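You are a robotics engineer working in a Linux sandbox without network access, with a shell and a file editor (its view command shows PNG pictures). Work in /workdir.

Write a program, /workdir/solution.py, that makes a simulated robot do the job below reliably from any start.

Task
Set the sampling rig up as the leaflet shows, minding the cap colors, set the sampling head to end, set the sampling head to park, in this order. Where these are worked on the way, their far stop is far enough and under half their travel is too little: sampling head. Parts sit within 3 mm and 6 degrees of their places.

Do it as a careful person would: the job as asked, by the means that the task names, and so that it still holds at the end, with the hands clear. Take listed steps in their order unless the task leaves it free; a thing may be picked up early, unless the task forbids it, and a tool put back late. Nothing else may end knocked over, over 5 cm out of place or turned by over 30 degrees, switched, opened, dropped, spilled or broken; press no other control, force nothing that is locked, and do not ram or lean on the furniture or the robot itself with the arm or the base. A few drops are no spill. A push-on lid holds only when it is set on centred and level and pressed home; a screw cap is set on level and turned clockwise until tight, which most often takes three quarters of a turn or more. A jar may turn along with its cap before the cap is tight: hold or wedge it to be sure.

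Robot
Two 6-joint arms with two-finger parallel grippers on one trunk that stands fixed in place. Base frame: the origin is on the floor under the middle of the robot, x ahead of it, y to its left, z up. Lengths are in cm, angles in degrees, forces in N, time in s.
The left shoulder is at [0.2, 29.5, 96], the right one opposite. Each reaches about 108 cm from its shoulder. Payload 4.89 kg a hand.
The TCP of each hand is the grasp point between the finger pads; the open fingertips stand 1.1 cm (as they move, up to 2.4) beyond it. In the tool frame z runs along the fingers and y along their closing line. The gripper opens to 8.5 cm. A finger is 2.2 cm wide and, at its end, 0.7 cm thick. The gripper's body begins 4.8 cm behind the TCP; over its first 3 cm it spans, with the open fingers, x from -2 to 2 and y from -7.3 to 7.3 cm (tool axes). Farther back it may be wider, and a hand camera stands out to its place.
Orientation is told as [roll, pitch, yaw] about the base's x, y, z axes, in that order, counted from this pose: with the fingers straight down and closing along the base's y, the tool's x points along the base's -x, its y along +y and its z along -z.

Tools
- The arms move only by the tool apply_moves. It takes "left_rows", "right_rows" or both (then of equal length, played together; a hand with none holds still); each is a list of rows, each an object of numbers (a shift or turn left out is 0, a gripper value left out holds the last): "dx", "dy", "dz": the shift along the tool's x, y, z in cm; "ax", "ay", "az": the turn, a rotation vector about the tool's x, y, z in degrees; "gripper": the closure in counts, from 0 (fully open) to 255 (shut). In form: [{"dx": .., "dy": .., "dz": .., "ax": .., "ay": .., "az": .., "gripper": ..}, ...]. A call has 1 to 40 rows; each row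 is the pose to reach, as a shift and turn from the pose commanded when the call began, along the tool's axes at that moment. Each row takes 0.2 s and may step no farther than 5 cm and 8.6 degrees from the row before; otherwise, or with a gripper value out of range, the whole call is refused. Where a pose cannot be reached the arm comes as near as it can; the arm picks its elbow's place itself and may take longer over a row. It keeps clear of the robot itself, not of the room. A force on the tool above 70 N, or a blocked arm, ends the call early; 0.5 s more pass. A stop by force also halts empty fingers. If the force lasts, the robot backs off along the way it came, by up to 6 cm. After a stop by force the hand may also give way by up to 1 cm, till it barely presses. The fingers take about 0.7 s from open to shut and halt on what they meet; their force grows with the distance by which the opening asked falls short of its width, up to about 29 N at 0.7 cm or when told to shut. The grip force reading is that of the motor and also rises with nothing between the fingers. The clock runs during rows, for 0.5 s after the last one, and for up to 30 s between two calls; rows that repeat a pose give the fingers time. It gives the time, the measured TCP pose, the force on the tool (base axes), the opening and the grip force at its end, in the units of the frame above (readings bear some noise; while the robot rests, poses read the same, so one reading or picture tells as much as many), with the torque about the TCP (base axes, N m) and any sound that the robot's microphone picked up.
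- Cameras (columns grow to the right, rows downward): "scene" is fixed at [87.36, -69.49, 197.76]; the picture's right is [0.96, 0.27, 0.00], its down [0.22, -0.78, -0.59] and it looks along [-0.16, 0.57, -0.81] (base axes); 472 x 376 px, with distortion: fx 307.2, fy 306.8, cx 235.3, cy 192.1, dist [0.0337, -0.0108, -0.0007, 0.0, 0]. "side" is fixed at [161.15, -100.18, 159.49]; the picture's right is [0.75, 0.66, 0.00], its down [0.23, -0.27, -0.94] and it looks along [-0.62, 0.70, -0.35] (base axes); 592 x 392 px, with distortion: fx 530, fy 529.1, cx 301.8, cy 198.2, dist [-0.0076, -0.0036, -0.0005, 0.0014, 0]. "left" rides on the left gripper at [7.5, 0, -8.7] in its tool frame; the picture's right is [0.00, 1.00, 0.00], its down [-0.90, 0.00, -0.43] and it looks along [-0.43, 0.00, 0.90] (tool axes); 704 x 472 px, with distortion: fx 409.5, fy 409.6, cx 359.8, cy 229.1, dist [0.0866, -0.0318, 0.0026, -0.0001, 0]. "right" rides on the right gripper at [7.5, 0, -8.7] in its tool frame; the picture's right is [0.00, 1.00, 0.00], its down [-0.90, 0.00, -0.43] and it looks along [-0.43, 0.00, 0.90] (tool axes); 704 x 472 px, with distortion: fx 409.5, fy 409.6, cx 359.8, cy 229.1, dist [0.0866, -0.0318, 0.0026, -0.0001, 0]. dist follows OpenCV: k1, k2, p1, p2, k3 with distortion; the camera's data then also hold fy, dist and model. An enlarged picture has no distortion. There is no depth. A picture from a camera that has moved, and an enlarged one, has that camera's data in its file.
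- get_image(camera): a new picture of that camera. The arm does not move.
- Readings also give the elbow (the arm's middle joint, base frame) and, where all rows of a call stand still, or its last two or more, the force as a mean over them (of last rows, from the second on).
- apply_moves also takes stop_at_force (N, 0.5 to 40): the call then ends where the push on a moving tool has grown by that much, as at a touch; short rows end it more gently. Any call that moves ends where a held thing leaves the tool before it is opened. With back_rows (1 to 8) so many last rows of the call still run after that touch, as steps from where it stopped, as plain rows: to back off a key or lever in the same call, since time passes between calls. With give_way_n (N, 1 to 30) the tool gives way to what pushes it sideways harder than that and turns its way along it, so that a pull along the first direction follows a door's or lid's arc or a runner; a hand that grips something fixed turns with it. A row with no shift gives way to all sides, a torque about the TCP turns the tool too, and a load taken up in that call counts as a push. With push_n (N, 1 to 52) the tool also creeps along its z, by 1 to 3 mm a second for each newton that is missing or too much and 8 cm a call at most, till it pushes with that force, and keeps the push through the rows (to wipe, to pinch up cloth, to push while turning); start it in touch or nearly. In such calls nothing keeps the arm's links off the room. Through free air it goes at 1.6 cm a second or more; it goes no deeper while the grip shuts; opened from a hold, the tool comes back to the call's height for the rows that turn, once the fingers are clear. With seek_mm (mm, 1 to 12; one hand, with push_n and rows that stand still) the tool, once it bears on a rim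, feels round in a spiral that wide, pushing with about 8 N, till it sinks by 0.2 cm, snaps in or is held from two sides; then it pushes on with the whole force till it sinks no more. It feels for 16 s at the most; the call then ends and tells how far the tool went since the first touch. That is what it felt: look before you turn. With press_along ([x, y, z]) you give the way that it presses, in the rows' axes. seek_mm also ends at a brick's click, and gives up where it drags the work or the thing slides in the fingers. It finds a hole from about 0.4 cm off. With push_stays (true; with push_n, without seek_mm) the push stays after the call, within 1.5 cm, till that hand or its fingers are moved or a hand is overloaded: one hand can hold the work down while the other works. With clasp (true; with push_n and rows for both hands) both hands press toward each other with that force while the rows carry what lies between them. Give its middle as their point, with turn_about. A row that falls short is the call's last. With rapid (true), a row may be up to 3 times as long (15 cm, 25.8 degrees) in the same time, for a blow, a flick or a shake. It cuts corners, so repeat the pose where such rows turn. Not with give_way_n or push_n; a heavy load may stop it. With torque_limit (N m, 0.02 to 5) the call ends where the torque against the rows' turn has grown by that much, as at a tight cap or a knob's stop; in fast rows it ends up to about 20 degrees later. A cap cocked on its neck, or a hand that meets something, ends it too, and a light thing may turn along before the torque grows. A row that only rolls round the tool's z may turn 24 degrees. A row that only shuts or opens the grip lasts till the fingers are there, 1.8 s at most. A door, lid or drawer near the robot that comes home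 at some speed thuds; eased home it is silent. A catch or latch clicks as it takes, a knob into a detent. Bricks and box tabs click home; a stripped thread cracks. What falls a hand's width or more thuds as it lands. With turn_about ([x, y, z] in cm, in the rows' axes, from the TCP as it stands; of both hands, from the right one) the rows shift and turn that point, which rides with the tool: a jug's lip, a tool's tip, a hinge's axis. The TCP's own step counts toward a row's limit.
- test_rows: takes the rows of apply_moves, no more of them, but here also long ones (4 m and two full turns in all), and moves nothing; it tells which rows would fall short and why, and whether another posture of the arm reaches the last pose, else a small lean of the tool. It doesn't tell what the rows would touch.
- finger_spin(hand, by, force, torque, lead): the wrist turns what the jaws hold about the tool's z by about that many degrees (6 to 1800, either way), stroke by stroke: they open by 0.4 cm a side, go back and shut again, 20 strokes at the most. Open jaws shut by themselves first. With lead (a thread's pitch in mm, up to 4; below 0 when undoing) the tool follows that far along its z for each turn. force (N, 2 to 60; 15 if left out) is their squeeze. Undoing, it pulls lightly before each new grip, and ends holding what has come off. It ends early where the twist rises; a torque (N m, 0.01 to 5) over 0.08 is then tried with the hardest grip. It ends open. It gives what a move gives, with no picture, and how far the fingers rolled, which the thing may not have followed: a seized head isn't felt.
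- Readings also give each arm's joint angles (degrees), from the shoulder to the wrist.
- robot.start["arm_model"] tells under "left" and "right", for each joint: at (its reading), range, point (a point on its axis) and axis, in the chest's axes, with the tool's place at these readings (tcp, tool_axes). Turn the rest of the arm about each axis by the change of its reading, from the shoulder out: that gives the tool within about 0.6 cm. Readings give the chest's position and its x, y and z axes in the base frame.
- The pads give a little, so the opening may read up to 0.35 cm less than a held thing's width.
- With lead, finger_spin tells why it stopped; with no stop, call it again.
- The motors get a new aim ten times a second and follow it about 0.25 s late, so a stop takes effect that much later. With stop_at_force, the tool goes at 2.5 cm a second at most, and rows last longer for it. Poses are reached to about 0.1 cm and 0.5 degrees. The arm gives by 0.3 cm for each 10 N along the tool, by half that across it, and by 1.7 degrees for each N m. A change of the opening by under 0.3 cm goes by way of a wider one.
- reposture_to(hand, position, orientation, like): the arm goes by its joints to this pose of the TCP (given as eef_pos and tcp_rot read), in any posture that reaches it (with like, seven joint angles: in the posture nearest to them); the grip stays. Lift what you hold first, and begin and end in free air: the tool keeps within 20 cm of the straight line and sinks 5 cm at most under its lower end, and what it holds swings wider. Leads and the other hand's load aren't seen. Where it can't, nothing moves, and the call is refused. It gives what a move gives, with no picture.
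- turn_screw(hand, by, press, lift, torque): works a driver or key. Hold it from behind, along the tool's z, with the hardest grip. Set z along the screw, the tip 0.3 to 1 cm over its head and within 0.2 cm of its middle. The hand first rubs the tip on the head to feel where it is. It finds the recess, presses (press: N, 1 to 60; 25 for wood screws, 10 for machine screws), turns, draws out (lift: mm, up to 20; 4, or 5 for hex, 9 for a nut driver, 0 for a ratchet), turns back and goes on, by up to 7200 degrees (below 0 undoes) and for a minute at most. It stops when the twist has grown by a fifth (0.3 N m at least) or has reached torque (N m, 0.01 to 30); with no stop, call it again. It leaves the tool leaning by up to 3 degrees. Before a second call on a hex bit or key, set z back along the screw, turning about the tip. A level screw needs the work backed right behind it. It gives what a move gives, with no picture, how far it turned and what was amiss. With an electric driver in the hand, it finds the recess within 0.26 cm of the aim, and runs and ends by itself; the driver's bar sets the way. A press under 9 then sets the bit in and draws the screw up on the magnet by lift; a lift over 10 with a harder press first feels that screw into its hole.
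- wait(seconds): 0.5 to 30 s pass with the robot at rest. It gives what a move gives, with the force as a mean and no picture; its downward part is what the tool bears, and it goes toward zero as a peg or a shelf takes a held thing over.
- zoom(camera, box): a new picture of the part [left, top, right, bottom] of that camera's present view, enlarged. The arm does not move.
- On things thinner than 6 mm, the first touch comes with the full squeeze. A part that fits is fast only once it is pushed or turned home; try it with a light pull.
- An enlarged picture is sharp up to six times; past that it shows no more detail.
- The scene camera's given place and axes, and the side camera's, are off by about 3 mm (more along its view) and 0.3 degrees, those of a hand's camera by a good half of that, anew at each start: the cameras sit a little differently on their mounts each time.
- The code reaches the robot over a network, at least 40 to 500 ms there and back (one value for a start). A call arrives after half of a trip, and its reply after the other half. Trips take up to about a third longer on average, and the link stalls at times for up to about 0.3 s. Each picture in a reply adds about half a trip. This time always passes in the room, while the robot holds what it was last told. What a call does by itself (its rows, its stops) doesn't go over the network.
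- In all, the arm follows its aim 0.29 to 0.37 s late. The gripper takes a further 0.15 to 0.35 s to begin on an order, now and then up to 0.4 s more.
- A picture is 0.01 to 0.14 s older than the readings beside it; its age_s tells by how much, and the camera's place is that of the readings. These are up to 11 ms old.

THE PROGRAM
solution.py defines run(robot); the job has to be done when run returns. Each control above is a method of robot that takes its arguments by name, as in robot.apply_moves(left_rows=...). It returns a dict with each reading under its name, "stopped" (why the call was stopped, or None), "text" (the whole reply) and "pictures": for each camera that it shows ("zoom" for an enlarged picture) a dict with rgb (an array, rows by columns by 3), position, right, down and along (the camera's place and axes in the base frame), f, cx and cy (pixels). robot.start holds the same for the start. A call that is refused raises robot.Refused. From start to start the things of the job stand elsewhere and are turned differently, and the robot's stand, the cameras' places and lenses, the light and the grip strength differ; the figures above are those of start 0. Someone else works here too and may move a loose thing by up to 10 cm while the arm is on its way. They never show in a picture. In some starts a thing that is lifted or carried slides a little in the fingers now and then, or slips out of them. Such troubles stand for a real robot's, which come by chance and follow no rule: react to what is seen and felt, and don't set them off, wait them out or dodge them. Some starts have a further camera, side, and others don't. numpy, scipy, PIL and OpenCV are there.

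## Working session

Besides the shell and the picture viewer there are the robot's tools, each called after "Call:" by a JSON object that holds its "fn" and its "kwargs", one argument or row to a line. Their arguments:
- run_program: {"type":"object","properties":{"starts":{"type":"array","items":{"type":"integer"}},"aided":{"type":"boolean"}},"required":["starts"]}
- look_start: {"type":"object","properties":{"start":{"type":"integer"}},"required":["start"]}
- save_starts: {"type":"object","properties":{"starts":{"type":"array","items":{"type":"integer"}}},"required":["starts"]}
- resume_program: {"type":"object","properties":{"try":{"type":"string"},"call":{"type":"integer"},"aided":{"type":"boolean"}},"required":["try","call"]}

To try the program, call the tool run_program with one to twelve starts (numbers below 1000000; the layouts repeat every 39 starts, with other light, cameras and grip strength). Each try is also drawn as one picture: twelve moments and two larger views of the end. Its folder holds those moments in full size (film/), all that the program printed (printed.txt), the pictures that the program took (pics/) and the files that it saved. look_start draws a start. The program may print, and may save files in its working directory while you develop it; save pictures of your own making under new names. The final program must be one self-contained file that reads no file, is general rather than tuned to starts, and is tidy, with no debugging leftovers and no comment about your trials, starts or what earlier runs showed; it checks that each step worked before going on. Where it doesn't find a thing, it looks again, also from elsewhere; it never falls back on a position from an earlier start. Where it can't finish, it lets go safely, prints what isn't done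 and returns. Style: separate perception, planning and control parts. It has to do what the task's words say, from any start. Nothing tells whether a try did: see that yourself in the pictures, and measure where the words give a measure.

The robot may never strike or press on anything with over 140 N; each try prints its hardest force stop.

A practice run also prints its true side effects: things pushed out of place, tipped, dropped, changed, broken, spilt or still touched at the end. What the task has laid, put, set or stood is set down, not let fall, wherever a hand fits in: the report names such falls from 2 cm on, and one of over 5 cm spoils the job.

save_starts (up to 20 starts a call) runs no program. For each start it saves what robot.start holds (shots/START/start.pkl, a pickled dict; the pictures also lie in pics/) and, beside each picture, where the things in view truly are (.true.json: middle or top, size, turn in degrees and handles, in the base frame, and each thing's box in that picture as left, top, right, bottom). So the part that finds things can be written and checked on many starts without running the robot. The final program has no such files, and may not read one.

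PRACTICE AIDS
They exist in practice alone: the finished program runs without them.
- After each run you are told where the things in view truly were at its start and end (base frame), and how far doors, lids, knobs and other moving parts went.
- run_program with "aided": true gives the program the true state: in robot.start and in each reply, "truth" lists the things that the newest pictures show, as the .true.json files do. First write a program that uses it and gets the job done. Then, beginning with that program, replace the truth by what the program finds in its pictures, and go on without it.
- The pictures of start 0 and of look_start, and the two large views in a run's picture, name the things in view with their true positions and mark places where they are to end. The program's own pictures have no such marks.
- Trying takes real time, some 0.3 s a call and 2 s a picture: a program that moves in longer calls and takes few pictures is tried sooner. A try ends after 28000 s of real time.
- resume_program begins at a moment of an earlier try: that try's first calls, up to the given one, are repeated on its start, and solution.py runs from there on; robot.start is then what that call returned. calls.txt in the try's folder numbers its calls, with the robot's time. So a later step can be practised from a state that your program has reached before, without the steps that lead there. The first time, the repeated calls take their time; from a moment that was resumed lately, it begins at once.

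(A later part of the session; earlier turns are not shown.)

Call:
{"fn": "run_program", "kwargs": {
  "starts": [80,81,83,84,85,86,87,88,89,90,91,100],
  "aided": true
}}

```text
start 80: the program ran to its end; ended at 1774 s after 633 calls; force stops 0; side effects: rig syringe broken; picture: runs/018_start80/film.png
truly, at the start (base frame, cm): sampling rig stage middle [59.5, 2.5, 99.4], turned -90.0 degrees; five-well block middle [50.7, -31.7, 92.6], turned -90.0 degrees; green-capped screening vial middle [61.2, -50.1, 93.0], turned 173.0 degrees; white-capped screening vial middle [59.5, -53.5, 93.0], turned 79.0 degrees; yellow-capped screening vial middle [70.7, -41.2, 93.0], turned -84.0 degrees; red-capped screening vial middle [58.3, -26.8, 93.6], turned 25.0 degrees; blue-capped screening vial middle [65.5, -51.3, 93.0], turned 50.0 degrees; black-capped rinse vial middle [60.8, -38.8, 94.4], turned 108.0 degrees; black-capped rinse vial middle [70.7, -32.1, 92.1], turned -77.0 degrees; cream wash cup middle [55.1, -45.6, 93.4], turned 115.0 degrees; orange waste cup middle [65.9, -47.7, 92.3], turned -86.0 degrees; sampling syringe middle [64.1, -43.3, 97.8], turned -90.0 degrees; sampling head middle [60.2, 18.7, 106.9], slid to 0.0 (shut 0.0, open 32.4)
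truly, at the end (base frame, cm): sampling rig stage middle [59.5, 2.5, 99.4], turned -90.0 degrees; five-well block middle [55.5, -9.3, 93.4], turned -90.0 degrees; green-capped screening vial middle [55.5, -12.3, 95.0], turned -138.0 degrees; white-capped screening vial middle [55.5, -9.4, 95.0], turned 129.0 degrees; yellow-capped screening vial middle [55.4, -15.1, 95.0], turned -66.0 degrees; red-capped screening vial middle [55.5, -6.5, 95.0], turned 85.0 degrees; blue-capped screening vial middle [55.5, -3.5, 95.0], turned 9.0 degrees; black-capped rinse vial middle [60.7, 15.9, 108.8], turned 109.0 degrees; black-capped rinse vial middle [60.7, 21.5, 108.8], turned -46.0 degrees; cream wash cup middle [55.5, 7.5, 94.2], turned 153.0 degrees; orange waste cup middle [55.5, 2.7, 94.2], turned -76.0 degrees; sampling syringe middle [694.0, -1491.9, -6000.4], turned 110.0 degrees; sampling head middle [60.2, 18.7, 106.9], slid to 0.0 (shut 0.0, open 32.4); rig parts board middle [56.9, -34.4, 96.0], turned -92.0 degrees; open vial middle [86.0, -1.5, 96.5], turned -90.0 degrees; aluminum vial block middle [87.2, -15.8, 94.0], turned -90.0 degrees
truly, parts that move: sampling head slides from 0 (shut) to 324 (open) mm: 0 at the start, 0 to 0.2 on the way, 0 at the end; stir knob turns from 0 (shut) to 270 (open) degrees: 0 at the start, 0 to 0 on the way, 0 at the end; hotplate power switch turns from -12 (shut) to 12 (open) degrees: 12 at the start, 12 to 12 on the way, 12 at the end
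Traceback (most recent call last):
  File "solution.py", line 3116, in run
    _run(Spy())
    ~~~~^^^^^^^
  File "solution.py", line 2392, in run
    job.run()
    ~~~~~~~^^
  File "solution.py", line 2370, in run
    self.set_up()
    ~~~~~~~~~~~^^
  File "solution.py", line 2355, in set_up
    self.advance(seats)
    ~~~~~~~~~~~~^^^^^^^
  File "solution.py", line 2327, in advance
    return self.scout.find_missing()
           ~~~~~~~~~~~~~~~~~~~~~~~^^
  File "solution.py", line 2018, in find_missing
    views = self.survey(looks, views)
  File "solution.py", line 2005, in survey
    if self.face(place + circle(7, 0, count=8), distance, tilt, (earlier + views)[-6:], without=unseen):
       ~~~~~~~~~^^^^^^^^^^^^^^^^^^^^^^^^^^^^^^^^^^^^^^^^^^^^^^^^^^^^^^^^^^^^^^^^^^^^^^^^^^^^^^^^^^^^^^^
  File "solution.py", line 1871, in face
    return cell.go_to_any(option[1:] for option in sorted(options, key=lambda option: option[0]))
           ~~~~~~~~~~~~~~^^^^^^^^^^^^^^^^^^^^^^^^^^^^^^^^^^^^^^^^^^^^^^^^^^^^^^^^^^^^^^^^^^^^^^^^
  File "solution.py", line 1835, in go_to_any
    self.go(T)
    ~~~~~~~^^^
  File "solution.py", line 1789, in go
    return self.travel(path, space.hand_room(path, 6.0), gap)
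           ~~~~~~~~~~~^^^^^^^^^^^^^^^^^^^^^^^^^^^^^^^^^^^^^^^
  File "solution.py", line 1799, in travel
    self.arm.follow(path[steps[0]:steps[-1] + 2], pace[steps], gap)
    ~~~~~~~~~~~~~~~^^^^^^^^^^^^^^^^^^^^^^^^^^^^^^^^^^^^^^^^^^^^^^^^
  File "solution.py", line 1714, in follow
    miss = self.command(poses[:count], gap)
  File "solution.py", line 1683, in command
    self.note(self.robot.apply_moves(**{f"{self.side}_rows": rows}, **options))
              ~~~~~~~~~~~~~~~~~~~~~~^^^^^^^^^^^^^^^^^^^^^^^^^^^^^^^^^^^^^^^^^^
  File "solution.py", line 3030, in call
    raise RuntimeError("out of practice time")
RuntimeError: out of practice time
633 calls 233 pictures 293 s cpu 3002 s real

start 81: the program ran to its end; ended at 975 s after 352 calls; force stops 0; side effects: none; picture: runs/018_start81/film.png
truly, at the start (base frame, cm): sampling rig stage middle [74.5, 7.5, 99.4], turned -90.0 degrees; five-well block middle [65.7, -26.7, 92.6], turned -90.0 degrees; green-capped screening vial middle [84.7, -18.2, 93.0], turned 65.0 degrees; white-capped screening vial middle [72.4, -44.6, 93.0], turned 92.0 degrees; yellow-capped screening vial middle [74.7, -34.0, 93.6], turned 12.0 degrees; red-capped screening vial middle [84.4, -30.0, 93.0], turned 137.0 degrees; blue-capped screening vial middle [74.8, -28.7, 93.6], turned -69.0 degrees; black-capped rinse vial middle [66.0, -48.6, 93.8], turned -1.0 degrees; black-capped rinse vial middle [71.0, -39.2, 94.4], turned -23.0 degrees; cream wash cup middle [84.5, -22.8, 92.8], turned 33.0 degrees; orange waste cup middle [84.7, -35.8, 92.8], turned 113.0 degrees; sampling syringe middle [79.1, -38.3, 97.8], turned -90.0 degrees; sampling head middle [75.2, 23.7, 106.9], slid to 0.0 (shut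 0.0, open 32.4)
truly, at the end (base frame, cm): sampling rig stage middle [74.5, 7.5, 99.4], turned -90.0 degrees; five-well block middle [70.5, -4.4, 93.4], turned 90.0 degrees; green-capped screening vial middle [70.5, -7.3, 95.0], turned -103.0 degrees; white-capped screening vial middle [70.5, -4.3, 95.0], turned 92.0 degrees; yellow-capped screening vial middle [70.5, -10.1, 95.0], turned 72.0 degrees; red-capped screening vial middle [70.5, -1.4, 95.0], turned -163.0 degrees; blue-capped screening vial middle [70.5, 1.5, 95.0], turned -69.0 degrees; black-capped rinse vial middle [75.7, 20.9, 108.8], turned -51.0 degrees; black-capped rinse vial middle [75.7, 26.5, 108.8], turned -3.0 degrees; cream wash cup middle [70.5, 12.5, 94.2], turned 42.0 degrees; orange waste cup middle [70.5, 7.7, 94.2], turned 102.0 degrees; sampling syringe middle [70.5, 23.6, 104.7], turned 46.0 degrees; sampling head middle [75.2, 23.7, 106.9], slid to -0.0 (shut 0.0, open 32.4)
truly, parts that move: sampling head slides from 0 (shut) to 324 (open) mm: 0 at the start, 0 to 324 on the way, -0 at the end; hotplate power switch turns from -12 (shut) to 12 (open) degrees: 12 at the start, 12 to 12 on the way, 12 at the end; stir knob turns from 0 (shut) to 270 (open) degrees: 0 at the start, 0 to 0 on the way, 0 at the end
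Done: the rig is set up, and its head has been at END and is back at PARK.
352 calls 109 pictures 136 s cpu 1726 s real

start 83: the program ran to its end; ended at 1065 s after 371 calls; force stops 0; side effects: none; picture: runs/018_start83/film.png
truly, at the start (base frame, cm): sampling rig stage middle [69.5, 17.5, 99.4], turned -90.0 degrees; five-well block middle [60.7, -16.7, 92.6], turned -90.0 degrees; green-capped screening vial middle [78.5, -36.4, 93.0], turned -34.0 degrees; white-capped screening vial middle [69.0, -19.5, 93.6], turned -166.0 degrees; yellow-capped screening vial middle [77.4, -9.3, 93.6], turned -171.0 degrees; red-capped screening vial middle [67.3, -37.7, 93.0], turned 94.0 degrees; blue-capped screening vial middle [63.4, -26.9, 93.6], turned 73.0 degrees; black-capped rinse vial middle [69.9, -29.4, 94.4], turned -2.0 degrees; black-capped rinse vial middle [62.9, -37.4, 93.8], turned -47.0 degrees; cream wash cup middle [80.4, -16.7, 92.8], turned 112.0 degrees; orange waste cup middle [73.8, -36.7, 92.8], turned 26.0 degrees; sampling syringe middle [74.1, -28.3, 97.8], turned -90.0 degrees; sampling head middle [70.2, 33.7, 106.9], slid to 0.0 (shut 0.0, open 32.4)
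truly, at the end (base frame, cm): sampling rig stage middle [69.5, 17.5, 99.4], turned -90.0 degrees; five-well block middle [65.5, 5.7, 93.4], turned -90.0 degrees; green-capped screening vial middle [65.5, 2.8, 95.0], turned 25.0 degrees; white-capped screening vial middle [65.5, 5.7, 95.0], turned -106.0 degrees; yellow-capped screening vial middle [65.4, -0.1, 95.0], turned 179.0 degrees; red-capped screening vial middle [65.4, 8.6, 95.0], turned 154.0 degrees; blue-capped screening vial middle [65.5, 11.5, 95.0], turned 77.0 degrees; black-capped rinse vial middle [70.7, 36.5, 108.8], turned -22.0 degrees; black-capped rinse vial middle [70.7, 30.9, 108.8], turned -75.0 degrees; cream wash cup middle [65.4, 22.5, 94.2], turned 2.0 degrees; orange waste cup middle [65.5, 17.6, 94.2], turned -84.0 degrees; sampling syringe middle [65.5, 33.7, 104.7], turned -76.0 degrees; sampling head middle [70.2, 33.7, 106.9], slid to -0.0 (shut 0.0, open 32.4)
truly, parts that move: sampling head slides from 0 (shut) to 324 (open) mm: 0 at the start, 0 to 324 on the way, -0 at the end; stir knob turns from 0 (shut) to 270 (open) degrees: 0 at the start, 0 to 0 on the way, 0 at the end; hotplate power switch turns from -12 (shut) to 12 (open) degrees: 12 at the start, 12 to 12 on the way, 12 at the end
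Done: the rig is set up, and its head has been at END and is back at PARK.
371 calls 121 pictures 151 s cpu 1851 s real

start 84: the program ran to its end; ended at 935 s after 347 calls; force stops 0; side effects: none; picture: runs/018_start84/film.png
truly, at the start (base frame, cm): sampling rig stage middle [74.5, 17.5, 99.4], turned -90.0 degrees; five-well block middle [65.7, -16.7, 92.6], turned -90.0 degrees; green-capped screening vial middle [60.3, -3.5, 93.0], turned -80.0 degrees; white-capped screening vial middle [62.8, -28.7, 93.6], turned 151.0 degrees; yellow-capped screening vial middle [62.4, -38.9, 93.0], turned -24.0 degrees; red-capped screening vial middle [84.7, -24.5, 93.0], turned 166.0 degrees; blue-capped screening vial middle [73.1, -35.5, 93.0], turned 28.0 degrees; black-capped rinse vial middle [85.6, -15.4, 93.8], turned 138.0 degrees; black-capped rinse vial middle [75.0, -19.7, 94.4], turned -132.0 degrees; cream wash cup middle [70.4, -28.0, 93.4], turned -113.0 degrees; orange waste cup middle [85.5, -35.1, 93.0], turned 113.0 degrees; sampling syringe middle [79.1, -28.3, 97.8], turned -90.0 degrees; sampling head middle [75.2, 33.7, 106.9], slid to 0.0 (shut 0.0, open 32.4)
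truly, at the end (base frame, cm): sampling rig stage middle [74.5, 17.5, 99.4], turned -90.0 degrees; five-well block middle [70.5, 5.7, 93.4], turned -90.0 degrees; green-capped screening vial middle [70.5, 2.8, 95.0], turned -10.0 degrees; white-capped screening vial middle [70.5, 5.7, 95.0], turned -149.0 degrees; yellow-capped screening vial middle [70.6, -0.1, 95.0], turned 35.0 degrees; red-capped screening vial middle [70.5, 8.6, 95.0], turned -134.0 degrees; blue-capped screening vial middle [70.5, 11.5, 95.0], turned -143.0 degrees; black-capped rinse vial middle [75.7, 36.5, 108.8], turned 48.0 degrees; black-capped rinse vial middle [75.7, 30.9, 108.8], turned -143.0 degrees; cream wash cup middle [70.5, 22.5, 94.2], turned -165.0 degrees; orange waste cup middle [70.5, 17.7, 94.2], turned -66.0 degrees; sampling syringe middle [70.5, 33.7, 104.7], turned -99.0 degrees; sampling head middle [75.2, 33.7, 106.9], slid to -0.0 (shut 0.0, open 32.4)
truly, parts that move: sampling head slides from 0 (shut) to 324 (open) mm: 0 at the start, 0 to 323.8 on the way, -0 at the end; stir knob turns from 0 (shut) to 270 (open) degrees: 0 at the start, 0 to 0 on the way, 0 at the end; heat knob turns from 0 (shut) to 270 (open) degrees: 0 at the start, 0 to 0 on the way, 0 at the end; hotplate power switch turns from -12 (shut) to 12 (open) degrees: 12 at the start, 12 to 12 on the way, 12 at the end
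Done: the rig is set up, and its head has been at END and is back at PARK.
347 calls 109 pictures 127 s cpu 1660 s real

start 85: the program ran to its end; ended at 1134 s after 389 calls; force stops 0; side effects: none; picture: runs/018_start85/film.png
truly, at the start (base frame, cm): sampling rig stage middle [73.0, 12.7, 99.4], turned -90.0 degrees; five-well block middle [65.7, -21.7, 92.6], turned -90.0 degrees; green-capped screening vial middle [69.1, -42.4, 93.0], turned -114.0 degrees; white-capped screening vial middle [83.5, -37.5, 93.0], turned 70.0 degrees; yellow-capped screening vial middle [74.3, -26.0, 93.6], turned -90.0 degrees; red-capped screening vial middle [85.1, -15.1, 91.4], turned 89.0 degrees; blue-capped screening vial middle [71.5, -11.0, 92.6], turned -155.0 degrees; black-capped rinse vial middle [83.9, -23.1, 93.8], turned -2.0 degrees; black-capped rinse vial middle [79.1, -21.1, 94.4], turned -90.0 degrees; cream wash cup middle [81.0, -43.4, 92.8], turned 138.0 degrees; orange waste cup middle [84.4, -30.1, 92.8], turned 26.0 degrees; sampling syringe middle [79.1, -33.3, 97.8], turned -90.0 degrees; sampling head middle [73.7, 28.9, 106.9], slid to 0.0 (shut 0.0, open 32.4)
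truly, at the end (base frame, cm): sampling rig stage middle [73.0, 12.7, 99.4], turned -90.0 degrees; five-well block middle [69.0, 0.9, 93.4], turned 90.0 degrees; green-capped screening vial middle [69.0, -2.0, 95.0], turned -54.0 degrees; white-capped screening vial middle [69.0, 0.9, 95.0], turned 130.0 degrees; yellow-capped screening vial middle [69.0, -4.9, 95.0], turned -30.0 degrees; red-capped screening vial middle [69.0, 3.8, 95.0], turned 28.0 degrees; blue-capped screening vial middle [68.9, 6.7, 95.0], turned 75.0 degrees; black-capped rinse vial middle [74.2, 26.1, 108.8], turned 90.0 degrees; black-capped rinse vial middle [74.2, 31.7, 108.8], turned -36.0 degrees; cream wash cup middle [69.0, 17.6, 94.2], turned 5.0 degrees; orange waste cup middle [69.0, 12.9, 94.2], turned 165.0 degrees; sampling syringe middle [69.0, 28.9, 104.7], turned -57.0 degrees; sampling head middle [73.7, 28.9, 106.9], slid to 0.0 (shut 0.0, open 32.4)
truly, parts that move: sampling head slides from 0 (shut) to 324 (open) mm: 0 at the start, 0 to 324 on the way, 0 at the end; stir knob turns from 0 (shut) to 270 (open) degrees: 0 at the start, 0 to 0 on the way, 0 at the end; hotplate power switch turns from -12 (shut) to 12 (open) degrees: 12 at the start, 12 to 12 on the way, 12 at the end
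Done: the rig is set up, and its head has been at END and is back at PARK.
389 calls 120 pictures 156 s cpu 1973 s real

start 86: the program ran to its end; ended at 1051 s after 392 calls; force stops 0; side effects: none; picture: runs/018_start86/film.png
truly, at the start (base frame, cm): sampling rig stage middle [69.5, 2.5, 99.4], turned -90.0 degrees; five-well block middle [58.9, -31.0, 92.6], turned -69.0 degrees; green-capped screening vial middle [67.0, -52.8, 93.0], turned 75.0 degrees; white-capped screening vial middle [55.5, -16.0, 93.0], turned -64.0 degrees; yellow-capped screening vial middle [55.2, -11.2, 93.0], turned -163.0 degrees; red-capped screening vial middle [80.2, -42.1, 93.0], turned 89.0 degrees; blue-capped screening vial middle [79.9, -37.9, 91.4], turned -90.0 degrees; black-capped rinse vial middle [69.8, -36.0, 94.4], turned 93.0 degrees; black-capped rinse vial middle [79.8, -53.7, 93.8], turned -29.0 degrees; cream wash cup middle [73.9, -50.9, 92.8], turned -98.0 degrees; orange waste cup middle [66.5, -47.5, 93.1], turned -12.0 degrees; sampling syringe middle [74.1, -43.3, 97.8], turned -90.0 degrees; sampling head middle [70.2, 18.7, 106.9], slid to 0.0 (shut 0.0, open 32.4)
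truly, at the end (base frame, cm): sampling rig stage middle [69.5, 2.5, 99.4], turned -90.0 degrees; five-well block middle [65.5, -9.3, 93.4], turned -90.0 degrees; green-capped screening vial middle [65.5, -12.2, 95.0], turned 135.0 degrees; white-capped screening vial middle [65.5, -9.3, 95.0], turned -4.0 degrees; yellow-capped screening vial middle [65.5, -15.1, 95.0], turned -102.0 degrees; red-capped screening vial middle [65.5, -6.4, 95.0], turned 110.0 degrees; blue-capped screening vial middle [65.5, -3.6, 95.0], turned -68.0 degrees; black-capped rinse vial middle [70.6, 21.5, 108.8], turned -137.0 degrees; black-capped rinse vial middle [70.7, 15.9, 108.8], turned -119.0 degrees; cream wash cup middle [65.5, 7.6, 94.2], turned -86.0 degrees; orange waste cup middle [65.5, 2.7, 94.2], turned 128.0 degrees; sampling syringe middle [65.5, 18.7, 104.7], turned -10.0 degrees; sampling head middle [70.2, 18.7, 106.9], slid to 0.0 (shut 0.0, open 32.4)
truly, parts that move: sampling head slides from 0 (shut) to 324 (open) mm: 0 at the start, 0 to 324 on the way, 0 at the end; stir knob turns from 0 (shut) to 270 (open) degrees: 0 at the start, 0 to 0 on the way, 0 at the end; hotplate power switch turns from -12 (shut) to 12 (open) degrees: 12 at the start, 12 to 12 on the way, 12 at the end
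Done: the rig is set up, and its head has been at END and is back at PARK.
392 calls 126 pictures 153 s cpu 1885 s real

start 87: the program ran to its end; ended at 1612 s after 593 calls; force stops 0; side effects: rig syringe broken; picture: runs/018_start87/film.png
truly, at the start (base frame, cm): sampling rig stage middle [69.5, 17.5, 99.4], turned -90.0 degrees; five-well block middle [61.9, -16.4, 92.6], turned -91.0 degrees; green-capped screening vial middle [71.2, -18.4, 93.6], turned 108.0 degrees; white-capped screening vial middle [56.3, -38.6, 93.0], turned -5.0 degrees; yellow-capped screening vial middle [55.4, -12.9, 93.0], turned 31.0 degrees; red-capped screening vial middle [56.3, 4.9, 93.0], turned 161.0 degrees; blue-capped screening vial middle [60.0, -38.4, 93.0], turned 152.0 degrees; black-capped rinse vial middle [55.8, -1.8, 93.8], turned -153.0 degrees; black-capped rinse vial middle [66.4, -29.5, 94.4], turned -84.0 degrees; cream wash cup middle [68.2, -35.1, 92.8], turned 146.0 degrees; orange waste cup middle [76.1, -35.0, 92.8], turned -61.0 degrees; sampling syringe middle [75.2, -28.2, 97.8], turned -91.0 degrees; sampling head middle [70.2, 33.7, 106.9], slid to 0.0 (shut 0.0, open 32.4)
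truly, at the end (base frame, cm): sampling rig stage middle [69.5, 17.5, 99.4], turned -90.0 degrees; five-well block middle [65.5, 5.6, 93.4], turned 90.0 degrees; green-capped screening vial middle [65.4, 2.7, 95.0], turned 167.0 degrees; white-capped screening vial middle [65.4, 5.7, 95.0], turned 54.0 degrees; yellow-capped screening vial middle [65.4, -0.1, 95.0], turned 90.0 degrees; red-capped screening vial middle [65.4, 8.5, 95.0], turned -138.0 degrees; blue-capped screening vial middle [65.4, 11.5, 95.0], turned 149.0 degrees; black-capped rinse vial middle [70.7, 30.3, 108.8], turned -113.0 degrees; black-capped rinse vial middle [70.7, 35.9, 108.8], turned 171.0 degrees; cream wash cup middle [65.5, 22.4, 94.2], turned 18.0 degrees; orange waste cup middle [65.5, 17.6, 94.2], turned -140.0 degrees; sampling syringe middle [711.1, -1475.1, -6006.2], turned 66.0 degrees; sampling head middle [70.2, 33.1, 106.9], slid to 0.6 (shut 0.0, open 32.4)
truly, parts that move: sampling head slides from 0 (shut) to 324 (open) mm: 0 at the start, 0 to 6.1 on the way, 6 at the end; stir knob turns from 0 (shut) to 270 (open) degrees: 0 at the start, 0 to 0 on the way, 0 at the end; hotplate power switch turns from -12 (shut) to 12 (open) degrees: 12 at the start, 12 to 12 on the way, 12 at the end
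Stopped: could not fill: hole. Not done: set the sampling rig up; set the head to END; set the head to PARK.
593 calls 221 pictures 253 s cpu 2830 s real

start 88: the program ran to its end; ended at 1767 s after 692 calls; force stops 0; side effects: none; picture: runs/018_start88/film.png
truly, at the start (base frame, cm): sampling rig stage middle [69.5, 12.5, 99.4], turned -90.0 degrees; five-well block middle [79.8, -31.1, 92.4], turned -96.0 degrees; green-capped screening vial middle [69.0, -29.3, 93.6], turned 163.0 degrees; white-capped screening vial middle [69.9, -19.9, 93.6], turned 28.0 degrees; yellow-capped screening vial middle [70.1, -14.9, 93.6], turned 39.0 degrees; red-capped screening vial middle [57.9, -38.7, 93.0], turned -175.0 degrees; blue-capped screening vial middle [62.0, -15.0, 93.6], turned -179.0 degrees; black-capped rinse vial middle [71.5, -40.1, 93.8], turned -122.0 degrees; black-capped rinse vial middle [55.8, -20.2, 93.8], turned 79.0 degrees; cream wash cup middle [62.4, -43.7, 92.8], turned 0.0 degrees; orange waste cup middle [55.9, -30.4, 93.1], turned -86.0 degrees; sampling syringe middle [74.1, -33.3, 97.8], turned -90.0 degrees; sampling head middle [70.2, 28.7, 106.9], slid to 0.0 (shut 0.0, open 32.4)
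truly, at the end (base frame, cm): sampling rig stage middle [69.5, 12.5, 99.4], turned -90.0 degrees; five-well block middle [65.5, 0.7, 93.4], turned -90.0 degrees; green-capped screening vial middle [65.5, -2.3, 95.0], turned -136.0 degrees; white-capped screening vial middle [65.5, 0.7, 95.0], turned 87.0 degrees; yellow-capped screening vial middle [65.5, -5.1, 95.0], turned 99.0 degrees; red-capped screening vial middle [65.5, 3.6, 95.0], turned -115.0 degrees; blue-capped screening vial middle [65.5, 6.5, 95.0], turned -179.0 degrees; black-capped rinse vial middle [70.7, 25.9, 108.8], turned 158.0 degrees; black-capped rinse vial middle [70.7, 31.5, 108.8], turned 80.0 degrees; cream wash cup middle [65.5, 17.5, 94.2], turned 40.0 degrees; orange waste cup middle [65.5, 12.7, 94.2], turned 147.0 degrees; sampling syringe middle [65.5, 28.7, 104.7], turned 40.0 degrees; sampling head middle [70.2, 28.7, 106.9], slid to 0.0 (shut 0.0, open 32.4)
truly, parts that move: sampling head slides from 0 (shut) to 324 (open) mm: 0 at the start, 0 to 323.6 on the way, 0 at the end; stir knob turns from 0 (shut) to 270 (open) degrees: 0 at the start, 0 to 0 on the way, 0 at the end; hotplate power switch turns from -12 (shut) to 12 (open) degrees: 12 at the start, 12 to 12 on the way, 12 at the end
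Stopped: could not fill: hole. Not done: set the sampling rig up; set the head to END; set the head to PARK.
692 calls 276 pictures 307 s cpu 2845 s real

start 89: the program ran to its end; ended at 1016 s after 370 calls; force stops 0; side effects: none; picture: runs/018_start89/film.png
truly, at the start (base frame, cm): sampling rig stage middle [74.5, 12.5, 99.4], turned -90.0 degrees; five-well block middle [65.7, -21.7, 92.6], turned -90.0 degrees; green-capped screening vial middle [61.5, -31.0, 93.0], turned -106.0 degrees; white-capped screening vial middle [85.2, -40.7, 93.0], turned -5.0 degrees; yellow-capped screening vial middle [74.9, -41.4, 93.0], turned 96.0 degrees; red-capped screening vial middle [79.5, -42.0, 93.0], turned 170.0 degrees; blue-capped screening vial middle [83.8, -31.9, 93.0], turned -86.0 degrees; black-capped rinse vial middle [85.4, -26.4, 93.8], turned -141.0 degrees; black-capped rinse vial middle [62.2, -38.6, 93.8], turned -54.0 degrees; cream wash cup middle [73.0, -32.9, 93.4], turned 23.0 degrees; orange waste cup middle [84.3, -36.0, 93.1], turned -59.0 degrees; sampling syringe middle [79.1, -33.3, 97.8], turned -90.0 degrees; sampling head middle [75.2, 28.7, 106.9], slid to 0.0 (shut 0.0, open 32.4)
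truly, at the end (base frame, cm): sampling rig stage middle [74.5, 12.5, 99.4], turned -90.0 degrees; five-well block middle [70.5, 0.7, 93.4], turned -90.0 degrees; green-capped screening vial middle [70.4, -2.2, 95.0], turned -46.0 degrees; white-capped screening vial middle [70.5, 0.7, 95.0], turned 4.0 degrees; yellow-capped screening vial middle [70.5, -5.1, 95.0], turned 158.0 degrees; red-capped screening vial middle [70.5, 3.5, 95.0], turned -151.0 degrees; blue-capped screening vial middle [70.5, 6.5, 95.0], turned -136.0 degrees; black-capped rinse vial middle [75.7, 31.5, 108.8], turned -125.0 degrees; black-capped rinse vial middle [75.7, 25.9, 108.8], turned -84.0 degrees; cream wash cup middle [70.5, 17.5, 94.2], turned 90.0 degrees; orange waste cup middle [70.5, 12.8, 94.2], turned 176.0 degrees; sampling syringe middle [70.5, 28.7, 104.7], turned -90.0 degrees; sampling head middle [75.2, 28.7, 106.9], slid to -0.0 (shut 0.0, open 32.4)
truly, parts that move: sampling head slides from 0 (shut) to 324 (open) mm: 0 at the start, 0 to 324 on the way, -0 at the end; stir knob turns from 0 (shut) to 270 (open) degrees: 0 at the start, 0 to 0 on the way, 0 at the end; hotplate power switch turns from -12 (shut) to 12 (open) degrees: 12 at the start, 12 to 12 on the way, 12 at the end
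Done: the rig is set up, and its head has been at END and is back at PARK.
370 calls 122 pictures 151 s cpu 1788 s real

start 90: the program ran to its end; ended at 1018 s after 378 calls; force stops 0; side effects: none; picture: runs/018_start90/film.png
truly, at the start (base frame, cm): sampling rig stage middle [69.5, 17.5, 99.4], turned -90.0 degrees; five-well block middle [60.7, -16.7, 92.6], turned -90.0 degrees; green-capped screening vial middle [56.7, -29.0, 93.0], turned -57.0 degrees; white-capped screening vial middle [80.4, -9.3, 93.0], turned 148.0 degrees; yellow-capped screening vial middle [66.3, -30.0, 93.6], turned -111.0 degrees; red-capped screening vial middle [70.1, -32.1, 93.0], turned -50.0 degrees; blue-capped screening vial middle [80.0, -23.5, 93.0], turned -57.0 degrees; black-capped rinse vial middle [80.0, -18.2, 93.8], turned 56.0 degrees; black-capped rinse vial middle [74.6, -34.9, 93.8], turned -61.0 degrees; cream wash cup middle [67.5, -37.6, 92.8], turned 55.0 degrees; orange waste cup middle [58.7, -35.6, 92.8], turned 25.0 degrees; sampling syringe middle [74.1, -28.3, 97.8], turned -90.0 degrees; sampling head middle [70.2, 33.7, 106.9], slid to 0.0 (shut 0.0, open 32.4)
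truly, at the end (base frame, cm): sampling rig stage middle [69.5, 17.5, 99.4], turned -90.0 degrees; five-well block middle [65.5, 5.7, 93.4], turned -90.0 degrees; green-capped screening vial middle [65.5, 2.8, 95.0], turned 3.0 degrees; white-capped screening vial middle [65.5, 5.7, 95.0], turned -3.0 degrees; yellow-capped screening vial middle [65.5, 0.0, 95.0], turned -51.0 degrees; red-capped screening vial middle [65.6, 8.6, 95.0], turned 10.0 degrees; blue-capped screening vial middle [65.5, 11.6, 95.0], turned -124.0 degrees; black-capped rinse vial middle [70.8, 36.5, 108.8], turned 26.0 degrees; black-capped rinse vial middle [70.7, 30.9, 108.8], turned -112.0 degrees; cream wash cup middle [65.5, 22.5, 94.2], turned -25.0 degrees; orange waste cup middle [65.5, 17.7, 94.2], turned -4.0 degrees; sampling syringe middle [65.5, 33.7, 104.7], turned 12.0 degrees; sampling head middle [70.2, 33.7, 106.9], slid to 0.0 (shut 0.0, open 32.4)
truly, parts that move: sampling head slides from 0 (shut) to 324 (open) mm: 0 at the start, 0 to 324 on the way, 0 at the end; stir knob turns from 0 (shut) to 270 (open) degrees: 0 at the start, 0 to 0 on the way, 0 at the end; hotplate power switch turns from -12 (shut) to 12 (open) degrees: 12 at the start, 12 to 12 on the way, 12 at the end
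Done: the rig is set up, and its head has been at END and is back at PARK.
378 calls 116 pictures 140 s cpu 1796 s real

start 91: the program ran to its end; ended at 1928 s after 646 calls; force stops 0; side effects: none; picture: runs/018_start91/film.png
truly, at the start (base frame, cm): sampling rig stage middle [64.5, 22.5, 99.4], turned -90.0 degrees; five-well block middle [55.7, -11.7, 92.6], turned -90.0 degrees; green-capped screening vial middle [75.5, -11.0, 93.0], turned 57.0 degrees; white-capped screening vial middle [65.2, -17.2, 93.6], turned 20.0 degrees; yellow-capped screening vial middle [51.8, 5.3, 93.0], turned -23.0 degrees; red-capped screening vial middle [51.8, 13.5, 93.0], turned -5.0 degrees; blue-capped screening vial middle [65.0, -32.7, 93.0], turned 104.0 degrees; black-capped rinse vial middle [68.9, -31.3, 93.8], turned 1.0 degrees; black-capped rinse vial middle [75.0, -21.8, 93.8], turned 52.0 degrees; cream wash cup middle [52.6, -24.9, 93.4], turned -63.0 degrees; orange waste cup middle [75.1, -34.0, 93.0], turned 104.0 degrees; sampling syringe middle [69.1, -23.3, 97.8], turned -90.0 degrees; sampling head middle [65.2, 38.7, 106.9], slid to 0.0 (shut 0.0, open 32.4)
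truly, at the end (base frame, cm): sampling rig stage middle [64.5, 22.5, 99.4], turned -90.0 degrees; five-well block middle [60.5, 10.7, 93.4], turned -90.0 degrees; green-capped screening vial middle [60.5, 7.9, 95.0], turned 117.0 degrees; white-capped screening vial middle [60.5, 10.7, 95.0], turned 81.0 degrees; yellow-capped screening vial middle [60.4, 4.9, 95.0], turned 37.0 degrees; red-capped screening vial middle [60.5, 13.7, 95.0], turned 63.0 degrees; blue-capped screening vial middle [60.5, 16.5, 95.0], turned 101.0 degrees; black-capped rinse vial middle [65.7, 35.9, 108.8], turned -89.0 degrees; black-capped rinse vial middle [65.7, 41.5, 108.8], turned 102.0 degrees; cream wash cup middle [60.5, 27.5, 94.2], turned -24.0 degrees; orange waste cup middle [60.5, 22.7, 94.2], turned -46.0 degrees; sampling syringe middle [60.5, 38.7, 104.7], turned -90.0 degrees; sampling head middle [65.2, 38.7, 106.9], slid to -0.0 (shut 0.0, open 32.4); rig parts board middle [62.5, -14.5, 96.0], turned -90.0 degrees; white data connector middle [76.2, -31.5, 91.0], turned -79.0 degrees; aluminum vial block middle [92.2, 4.2, 94.0], turned -90.0 degrees
truly, parts that move: sampling head slides from 0 (shut) to 324 (open) mm: 0 at the start, 0 to 324 on the way, -0 at the end; stir knob turns from 0 (shut) to 270 (open) degrees: 0 at the start, 0 to 0 on the way, 0 at the end; hotplate power switch turns from -12 (shut) to 12 (open) degrees: 12 at the start, 12 to 12 on the way, 12 at the end
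Traceback (most recent call last):
  File "solution.py", line 3116, in run
    _run(Spy())
    ~~~~^^^^^^^
  File "solution.py", line 2392, in run
    job.run()
    ~~~~~~~^^
  File "solution.py", line 2370, in run
    self.set_up()
    ~~~~~~~~~~~^^
  File "solution.py", line 2355, in set_up
    self.advance(seats)
    ~~~~~~~~~~~~^^^^^^^
  File "solution.py", line 2327, in advance
    return self.scout.find_missing()
           ~~~~~~~~~~~~~~~~~~~~~~~^^
  File "solution.py", line 2018, in find_missing
    views = self.survey(looks, views)
  File "solution.py", line 2005, in survey
    if self.face(place + circle(7, 0, count=8), distance, tilt, (earlier + views)[-6:], without=unseen):
       ~~~~~~~~~^^^^^^^^^^^^^^^^^^^^^^^^^^^^^^^^^^^^^^^^^^^^^^^^^^^^^^^^^^^^^^^^^^^^^^^^^^^^^^^^^^^^^^^
  File "solution.py", line 1871, in face
    return cell.go_to_any(option[1:] for option in sorted(options, key=lambda option: option[0]))
           ~~~~~~~~~~~~~~^^^^^^^^^^^^^^^^^^^^^^^^^^^^^^^^^^^^^^^^^^^^^^^^^^^^^^^^^^^^^^^^^^^^^^^^
  File "solution.py", line 1835, in go_to_any
    self.go(T)
    ~~~~~~~^^^
  File "solution.py", line 1789, in go
    return self.travel(path, space.hand_room(path, 6.0), gap)
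           ~~~~~~~~~~~^^^^^^^^^^^^^^^^^^^^^^^^^^^^^^^^^^^^^^^
  File "solution.py", line 1799, in travel
    self.arm.follow(path[steps[0]:steps[-1] + 2], pace[steps], gap)
    ~~~~~~~~~~~~~~~^^^^^^^^^^^^^^^^^^^^^^^^^^^^^^^^^^^^^^^^^^^^^^^^
  File "solution.py", line 1714, in follow
    miss = self.command(poses[:count], gap)
  File "solution.py", line 1683, in command
    self.note(self.robot.apply_moves(**{f"{self.side}_rows": rows}, **options))
              ~~~~~~~~~~~~~~~~~~~~~~^^^^^^^^^^^^^^^^^^^^^^^^^^^^^^^^^^^^^^^^^^
  File "solution.py", line 3030, in call
    raise RuntimeError("out of practice time")
RuntimeError: out of practice time
646 calls 255 pictures 290 s cpu 3000 s real

start 100: the program ran to its end; ended at 383 s after 106 calls; force stops 0; side effects: none; picture: runs/018_start100/film.png
truly, at the start (base frame, cm): sampling rig stage middle [54.5, 17.5, 99.4], turned -90.0 degrees; five-well block middle [45.7, -16.7, 92.6], turned -90.0 degrees; green-capped screening vial middle [58.9, -19.4, 93.6], turned -176.0 degrees; white-capped screening vial middle [65.3, -8.4, 91.4], turned 90.0 degrees; yellow-capped screening vial middle [55.9, -19.9, 93.6], turned -38.0 degrees; red-capped screening vial middle [41.7, 5.2, 93.0], turned 53.0 degrees; blue-capped screening vial middle [51.3, -39.3, 93.0], turned -167.0 degrees; black-capped rinse vial middle [54.6, -29.6, 94.4], turned -96.0 degrees; black-capped rinse vial middle [46.0, -37.0, 93.8], turned -44.0 degrees; cream wash cup middle [45.9, -28.4, 93.4], turned -90.0 degrees; orange waste cup middle [57.0, -36.2, 92.8], turned -55.0 degrees; sampling syringe middle [59.1, -28.3, 97.8], turned -90.0 degrees; sampling head middle [55.2, 33.7, 106.9], slid to 0.0 (shut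 0.0, open 32.4)
truly, at the end (base frame, cm): sampling rig stage middle [54.5, 17.5, 99.4], turned -90.0 degrees; five-well block middle [50.5, 5.7, 93.4], turned -90.0 degrees; green-capped screening vial middle [58.9, -19.4, 93.6], turned -176.0 degrees; white-capped screening vial middle [43.4, -34.7, 91.4], turned 84.0 degrees; yellow-capped screening vial middle [55.9, -19.9, 93.6], turned -38.0 degrees; red-capped screening vial middle [41.7, 5.2, 93.0], turned 53.0 degrees; blue-capped screening vial middle [51.3, -39.3, 93.0], turned -167.0 degrees; black-capped rinse vial middle [54.6, -29.6, 94.4], turned -96.0 degrees; black-capped rinse vial middle [46.0, -37.1, 93.8], turned -44.0 degrees; cream wash cup middle [45.9, -28.4, 93.4], turned -90.0 degrees; orange waste cup middle [57.0, -36.2, 92.8], turned -55.0 degrees; sampling syringe middle [59.1, -28.3, 97.8], turned -90.0 degrees; sampling head middle [55.2, 33.7, 106.9], slid to 0.0 (shut 0.0, open 32.4); rig leaflet middle [55.0, 63.5, 104.0], turned -90.0 degrees
truly, parts that move: sampling head slides from 0 (shut) to 324 (open) mm: 0 at the start, 0 to 0 on the way, 0 at the end; stir knob turns from 0 (shut) to 270 (open) degrees: 0 at the start, 0 to 0 on the way, 0 at the end
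Stopped: the part in hand could not be set down. Not done: set the sampling rig up; set the head to END; set the head to PARK.
106 calls 34 pictures 144 s cpu 765 s real
```

```bash
cd /workdir; for s in 80 87; do echo == $s; grep -A28 -m1 "next_move syringe" runs/018_start$s/notes.txt | cut -c1-150 | head -22; done; echo == 100; tail -n +12 runs/018_start100/notes.txt | cut -c1-150 | head -40
```

```text
== 80
[367 1027s] next_move syringe [syringe] right tilts 15/15 to hole cost 1.4 open 4.2
[369 1032s] confirm syringe True err [0.   0.07 0.1 ] tilt 0.0/0
[372 1040s] close_in gap 2.17 off [-0.01 -0.02 -0.06] F [-0.28  0.19  0.24]
[375 1052s] look_in_hand gap 2.17 err [-1.06 -0.37 -0.65] tilt 8.3/1
[378 1059s] look_in_hand gap 2.17 err [-1.04 -0.39 -0.81] tilt 0.2/8
[381 1074s] press_down [ 55.23  18.43 120.76] F [-0.61 -0.32  6.37]
[382 1091s] press_down [ 55.29  18.54 120.49] F [-1.26 -0.55  7.73]
[382 1091s] lower False off [-0.01 -0.03  8.65] F [-1.26 -0.55  7.73]
[386 1097s] look_in_hand gap 2.17 err [-1.05 -0.35 -1.03] tilt 0.4/10
[389 1112s] press_down [ 55.22  18.51 120.43] F [-0.83 -0.33  6.42]
[390 1129s] press_down [ 55.33  18.42 120.11] F [-1.44 -0.94  7.69]
[390 1129s] lower False off [ 0.03 -0.15  8.27] F [-1.44 -0.94  7.69]
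[391 1131s] put_down raised the syringe does not go in
[391 1131s] PRINT Trying again: the syringe does not go in.
[397 1153s] look_in_hand gap 2.17 err [-0.6  -0.24 -0.87] tilt 8.1/13
[399 1157s] look_in_hand gap 2.17 err [-0.75 -0.21 -0.76] tilt 0.2/4
[402 1173s] press_down [ 64.34 -43.41 110.07] F [-0.29 -0.12  6.46]
[403 1180s] press_down [ 64.68 -43.41 109.04] F [-0.07 -0.15  6.88]
[403 1180s] lower False off [0.46 0.09 4.51] F [-0.07 -0.15  6.88]
[406 1185s] look_in_hand gap 2.17 err [-1.37 -0.47 -1.95] tilt 7.1/3
[409 1192s] look_in_hand gap 2.17 err [-1.14 -0.36 -2.19] tilt 0.4/10
[412 1210s] lower False off [ 0.04  0.   -0.92] F [0.1 0.2 0.4]
== 87
[279 787s] next_move syringe [syringe] right tilts 45/45 to hole cost 3.8 open 4.2
[283 804s] confirm syringe True err [-0.1   0.08  0.11] tilt 0.0/0
[288 816s] close_in raised the fingers shut to 1.2 cm instead of 2.2 cm
[288 816s] pick_up raised the fingers shut to 1.2 cm instead of 2.2 cm
[288 816s] PRINT Trying again: the fingers shut to 1.2 cm instead of 2.2 cm.
[292 824s] next_move syringe [syringe] left tilts 45/45 to hole cost 4.1 open 4.2
[295 839s] confirm syringe True err [-0.07 -0.04  0.11] tilt 0.0/0
[298 848s] close_in gap 2.16 off [-0.01 -0.01  0.03] F [0.02 0.15 0.1 ]
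[302 867s] look_in_hand gap 2.16 err [-0.27 -0.18  0.13] tilt 0.1/3
[304 873s] lower False off [ 0.05 -0.1   9.85] F [-1.2  0.2 -0.4]
[307 877s] look_in_hand gap 2.16 err [-0.21 -0.16  0.16] tilt 0.1/3
[309 883s] lower False off [0.03 0.07 9.9 ] F [-0.1 -0.1 -0.2]
[310 885s] put_down raised the syringe does not go in
[310 885s] PRINT Trying again: the syringe does not go in.
[314 902s] look_in_hand gap 2.16 err [-0.26  0.37  0.31] tilt 0.3/4
[316 908s] lower False off [-0.01  0.05 10.08] F [ 0.8  0.  -0.2]
[319 912s] look_in_hand gap 2.16 err [-0.25  0.36  0.38] tilt 0.1/4
[321 918s] lower False off [ 0.02  0.15 10.08] F [-0.2 -0.4  0.1]
[322 920s] put_down raised the syringe does not go in
[322 920s] PRINT Setting down again: the syringe does not go in.
[327 939s] look_in_hand gap 2.16 err [ 0.28 -0.14 -0.5 ] tilt 7.6/5
[327 939s] hover raised the syringe cannot be seated as it is held
== 100
[81 224s] next_move white vial [white vial] left tilts 9/75 to None cost 14.2 open 2.6
[83 236s] confirm white vial True err [-1.03  0.    0.04] tilt 90.0/90
[86 244s] close_in gap 1.48 off [ 0.06 -0.03 -0.06] F [-0.04 -0.09  0.11]
[87 247s] hover raised the left arm found no free way
[87 247s] put_down raised the left arm found no free way
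[87 247s] PRINT Trying again: the left arm found no free way.
[88 252s] hover raised the left arm found no free way
[88 252s] put_down raised the left arm found no free way
[88 252s] PRINT Setting down again: the left arm found no free way.
[89 258s] hover raised the left arm found no free way
[89 258s] put_down raised the left arm found no free way
[89 258s] PRINT Setting down again: the left arm found no free way.
[90 264s] PRINT Setting down again: there is no free place for the white vial.
[91 281s] PRINT Setting down again: there is no free place for the white vial.
[92 296s] PRINT Setting down again: there is no free place for the white vial.
[92 296s] empty_hand raised the part in hand could not be set down
[92 296s] PRINT Stopped: the part in hand could not be set down. Not done: set the sampling rig up; set the head to END; set the head to PARK.
[93 312s] hover raised the left arm found no free way
[93 312s] put_down raised the left arm found no free way
[93 312s] PRINT Setting down again: the left arm found no free way.
[94 318s] hover raised the left arm found no free way
[94 318s] put_down raised the left arm found no free way
[94 318s] PRINT Setting down again: the left arm found no free way.
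[95 323s] PRINT Setting down again: there is no free place for the white vial.
[104 373s] release raised the left arm was held up on its way (it fell short)
[104 373s] PRINT Setting down again: the left arm was held up on its way (it fell short).
[106 383s] PRINT 106 calls 34 pictures 144 s cpu 765 s real
```

```bash
cd /workdir; ls; wc -l src/*.py; ls runs; ls dev data; df -h /workdir | tail -1
```

```text
data
dev
pics
runs
shots
solution.py
src
start0
v
   170 src/a_geometry.py
   217 src/b_shapes.py
   136 src/c_views.py
   225 src/d_rig.py
   281 src/e_parts.py
   199 src/f_routes.py
   411 src/g_moves.py
   202 src/h_arm.py
   257 src/i_scout.py
   179 src/j_handler.py
   121 src/k_job.py
   610 src/z_weights.py
  3008 total
003_start0
004_start0
005_start0
006_start17
006_start22
007_start43
007_start46
008_start40
008_start41
008_start43
008_start47
008_start53
008_start58
009_start56
009_start59
009_start60
009_start61
009_start63
009_start64
009_start65
009_start66
009_start67
009_start72
009_start73
009_start75
010_start39
010_start42
010_start44
010_start45
010_start48
010_start49
010_start50
010_start51
010_start52
010_start54
011_start55
011_start57
011_start62
011_start68
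011_start69
011_start70
011_start71
011_start74
011_start76
011_start77
012_start0
013_start0
014_start0
014_start16
014_start29
014_start3
015_start0
015_start16
015_start18
015_start29
015_start3
015_start38
016_start0
016_start1
016_start2
016_start22
016_start4
016_start8
017_start0
017_start1
017_start22
017_start4
018_start100
018_start80
018_start81
018_start83
018_start84
018_start85
018_start86
018_start87
018_start88
018_start89
018_start90
018_start91
data:
007_start46.cal
007_start46.parts
008_start40.cal
008_start40.parts
008_start41.cal
008_start41.parts
008_start43.cal
008_start43.parts
008_start47.cal
008_start47.parts
008_start53.cal
008_start53.parts
008_start58.cal
008_start58.parts
009_start56.cal
009_start56.parts
009_start59.cal
009_start59.parts
009_start60.cal
009_start60.parts
009_start61.cal
009_start61.parts
009_start63.cal
009_start63.parts
009_start64.cal
009_start64.parts
009_start65.cal
009_start65.parts
009_start66.cal
009_start66.parts
009_start67.cal
009_start67.parts
009_start72.cal
009_start72.parts
009_start73.cal
009_start73.parts
009_start75.cal
009_start75.parts
010_start39.cal
010_start39.parts
010_start42.cal
010_start42.parts
010_start44.cal
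010_start44.parts
010_start45.cal
010_start45.parts
010_start48.cal
010_start48.parts
010_start49.cal
010_start49.parts
010_start50.cal
010_start50.parts
010_start51.cal
010_start51.parts
010_start52.cal
010_start52.parts
010_start54.cal
010_start54.parts
011_start55.cal
011_start55.parts
011_start57.cal
011_start57.parts
011_start62.cal
011_start62.parts
011_start68.cal
011_start68.parts
011_start69.cal
011_start69.parts
011_start70.cal
011_start70.parts
011_start71.cal
011_start71.parts
011_start74.cal
011_start74.parts
011_start76.cal
011_start76.parts
011_start77.cal
011_start77.parts
mem.npy
net0.pkl
net1.pkl
net2.pkl
net3.pkl
net4.pkl
p1.txt
prep.txt
set
tilted.txt
train0.txt
train1.txt
train2.txt
train3.txt

dev:
__pycache__
build.py
collect.py
data.py
ed.py
fitstage.py
gt.py
label.py
label2.py
lg.py
lib0.py
old_solution.py
ov.py
p1.py
p2.py
p3.py
p4.py
p5.py
pack.py
plot.py
prep.py
q1.py
q2.py
q3.py
q4.py
rect.py
show.py
spy.py
t1.py
t2.py
t3.py
t4.py
t5.py
t6.py
t7.py
t8.py
t9.py
tilted.py
train.py
x1.py
x2.py
xlib.py
/dev/vda        252G   12G   70G  15% /
```

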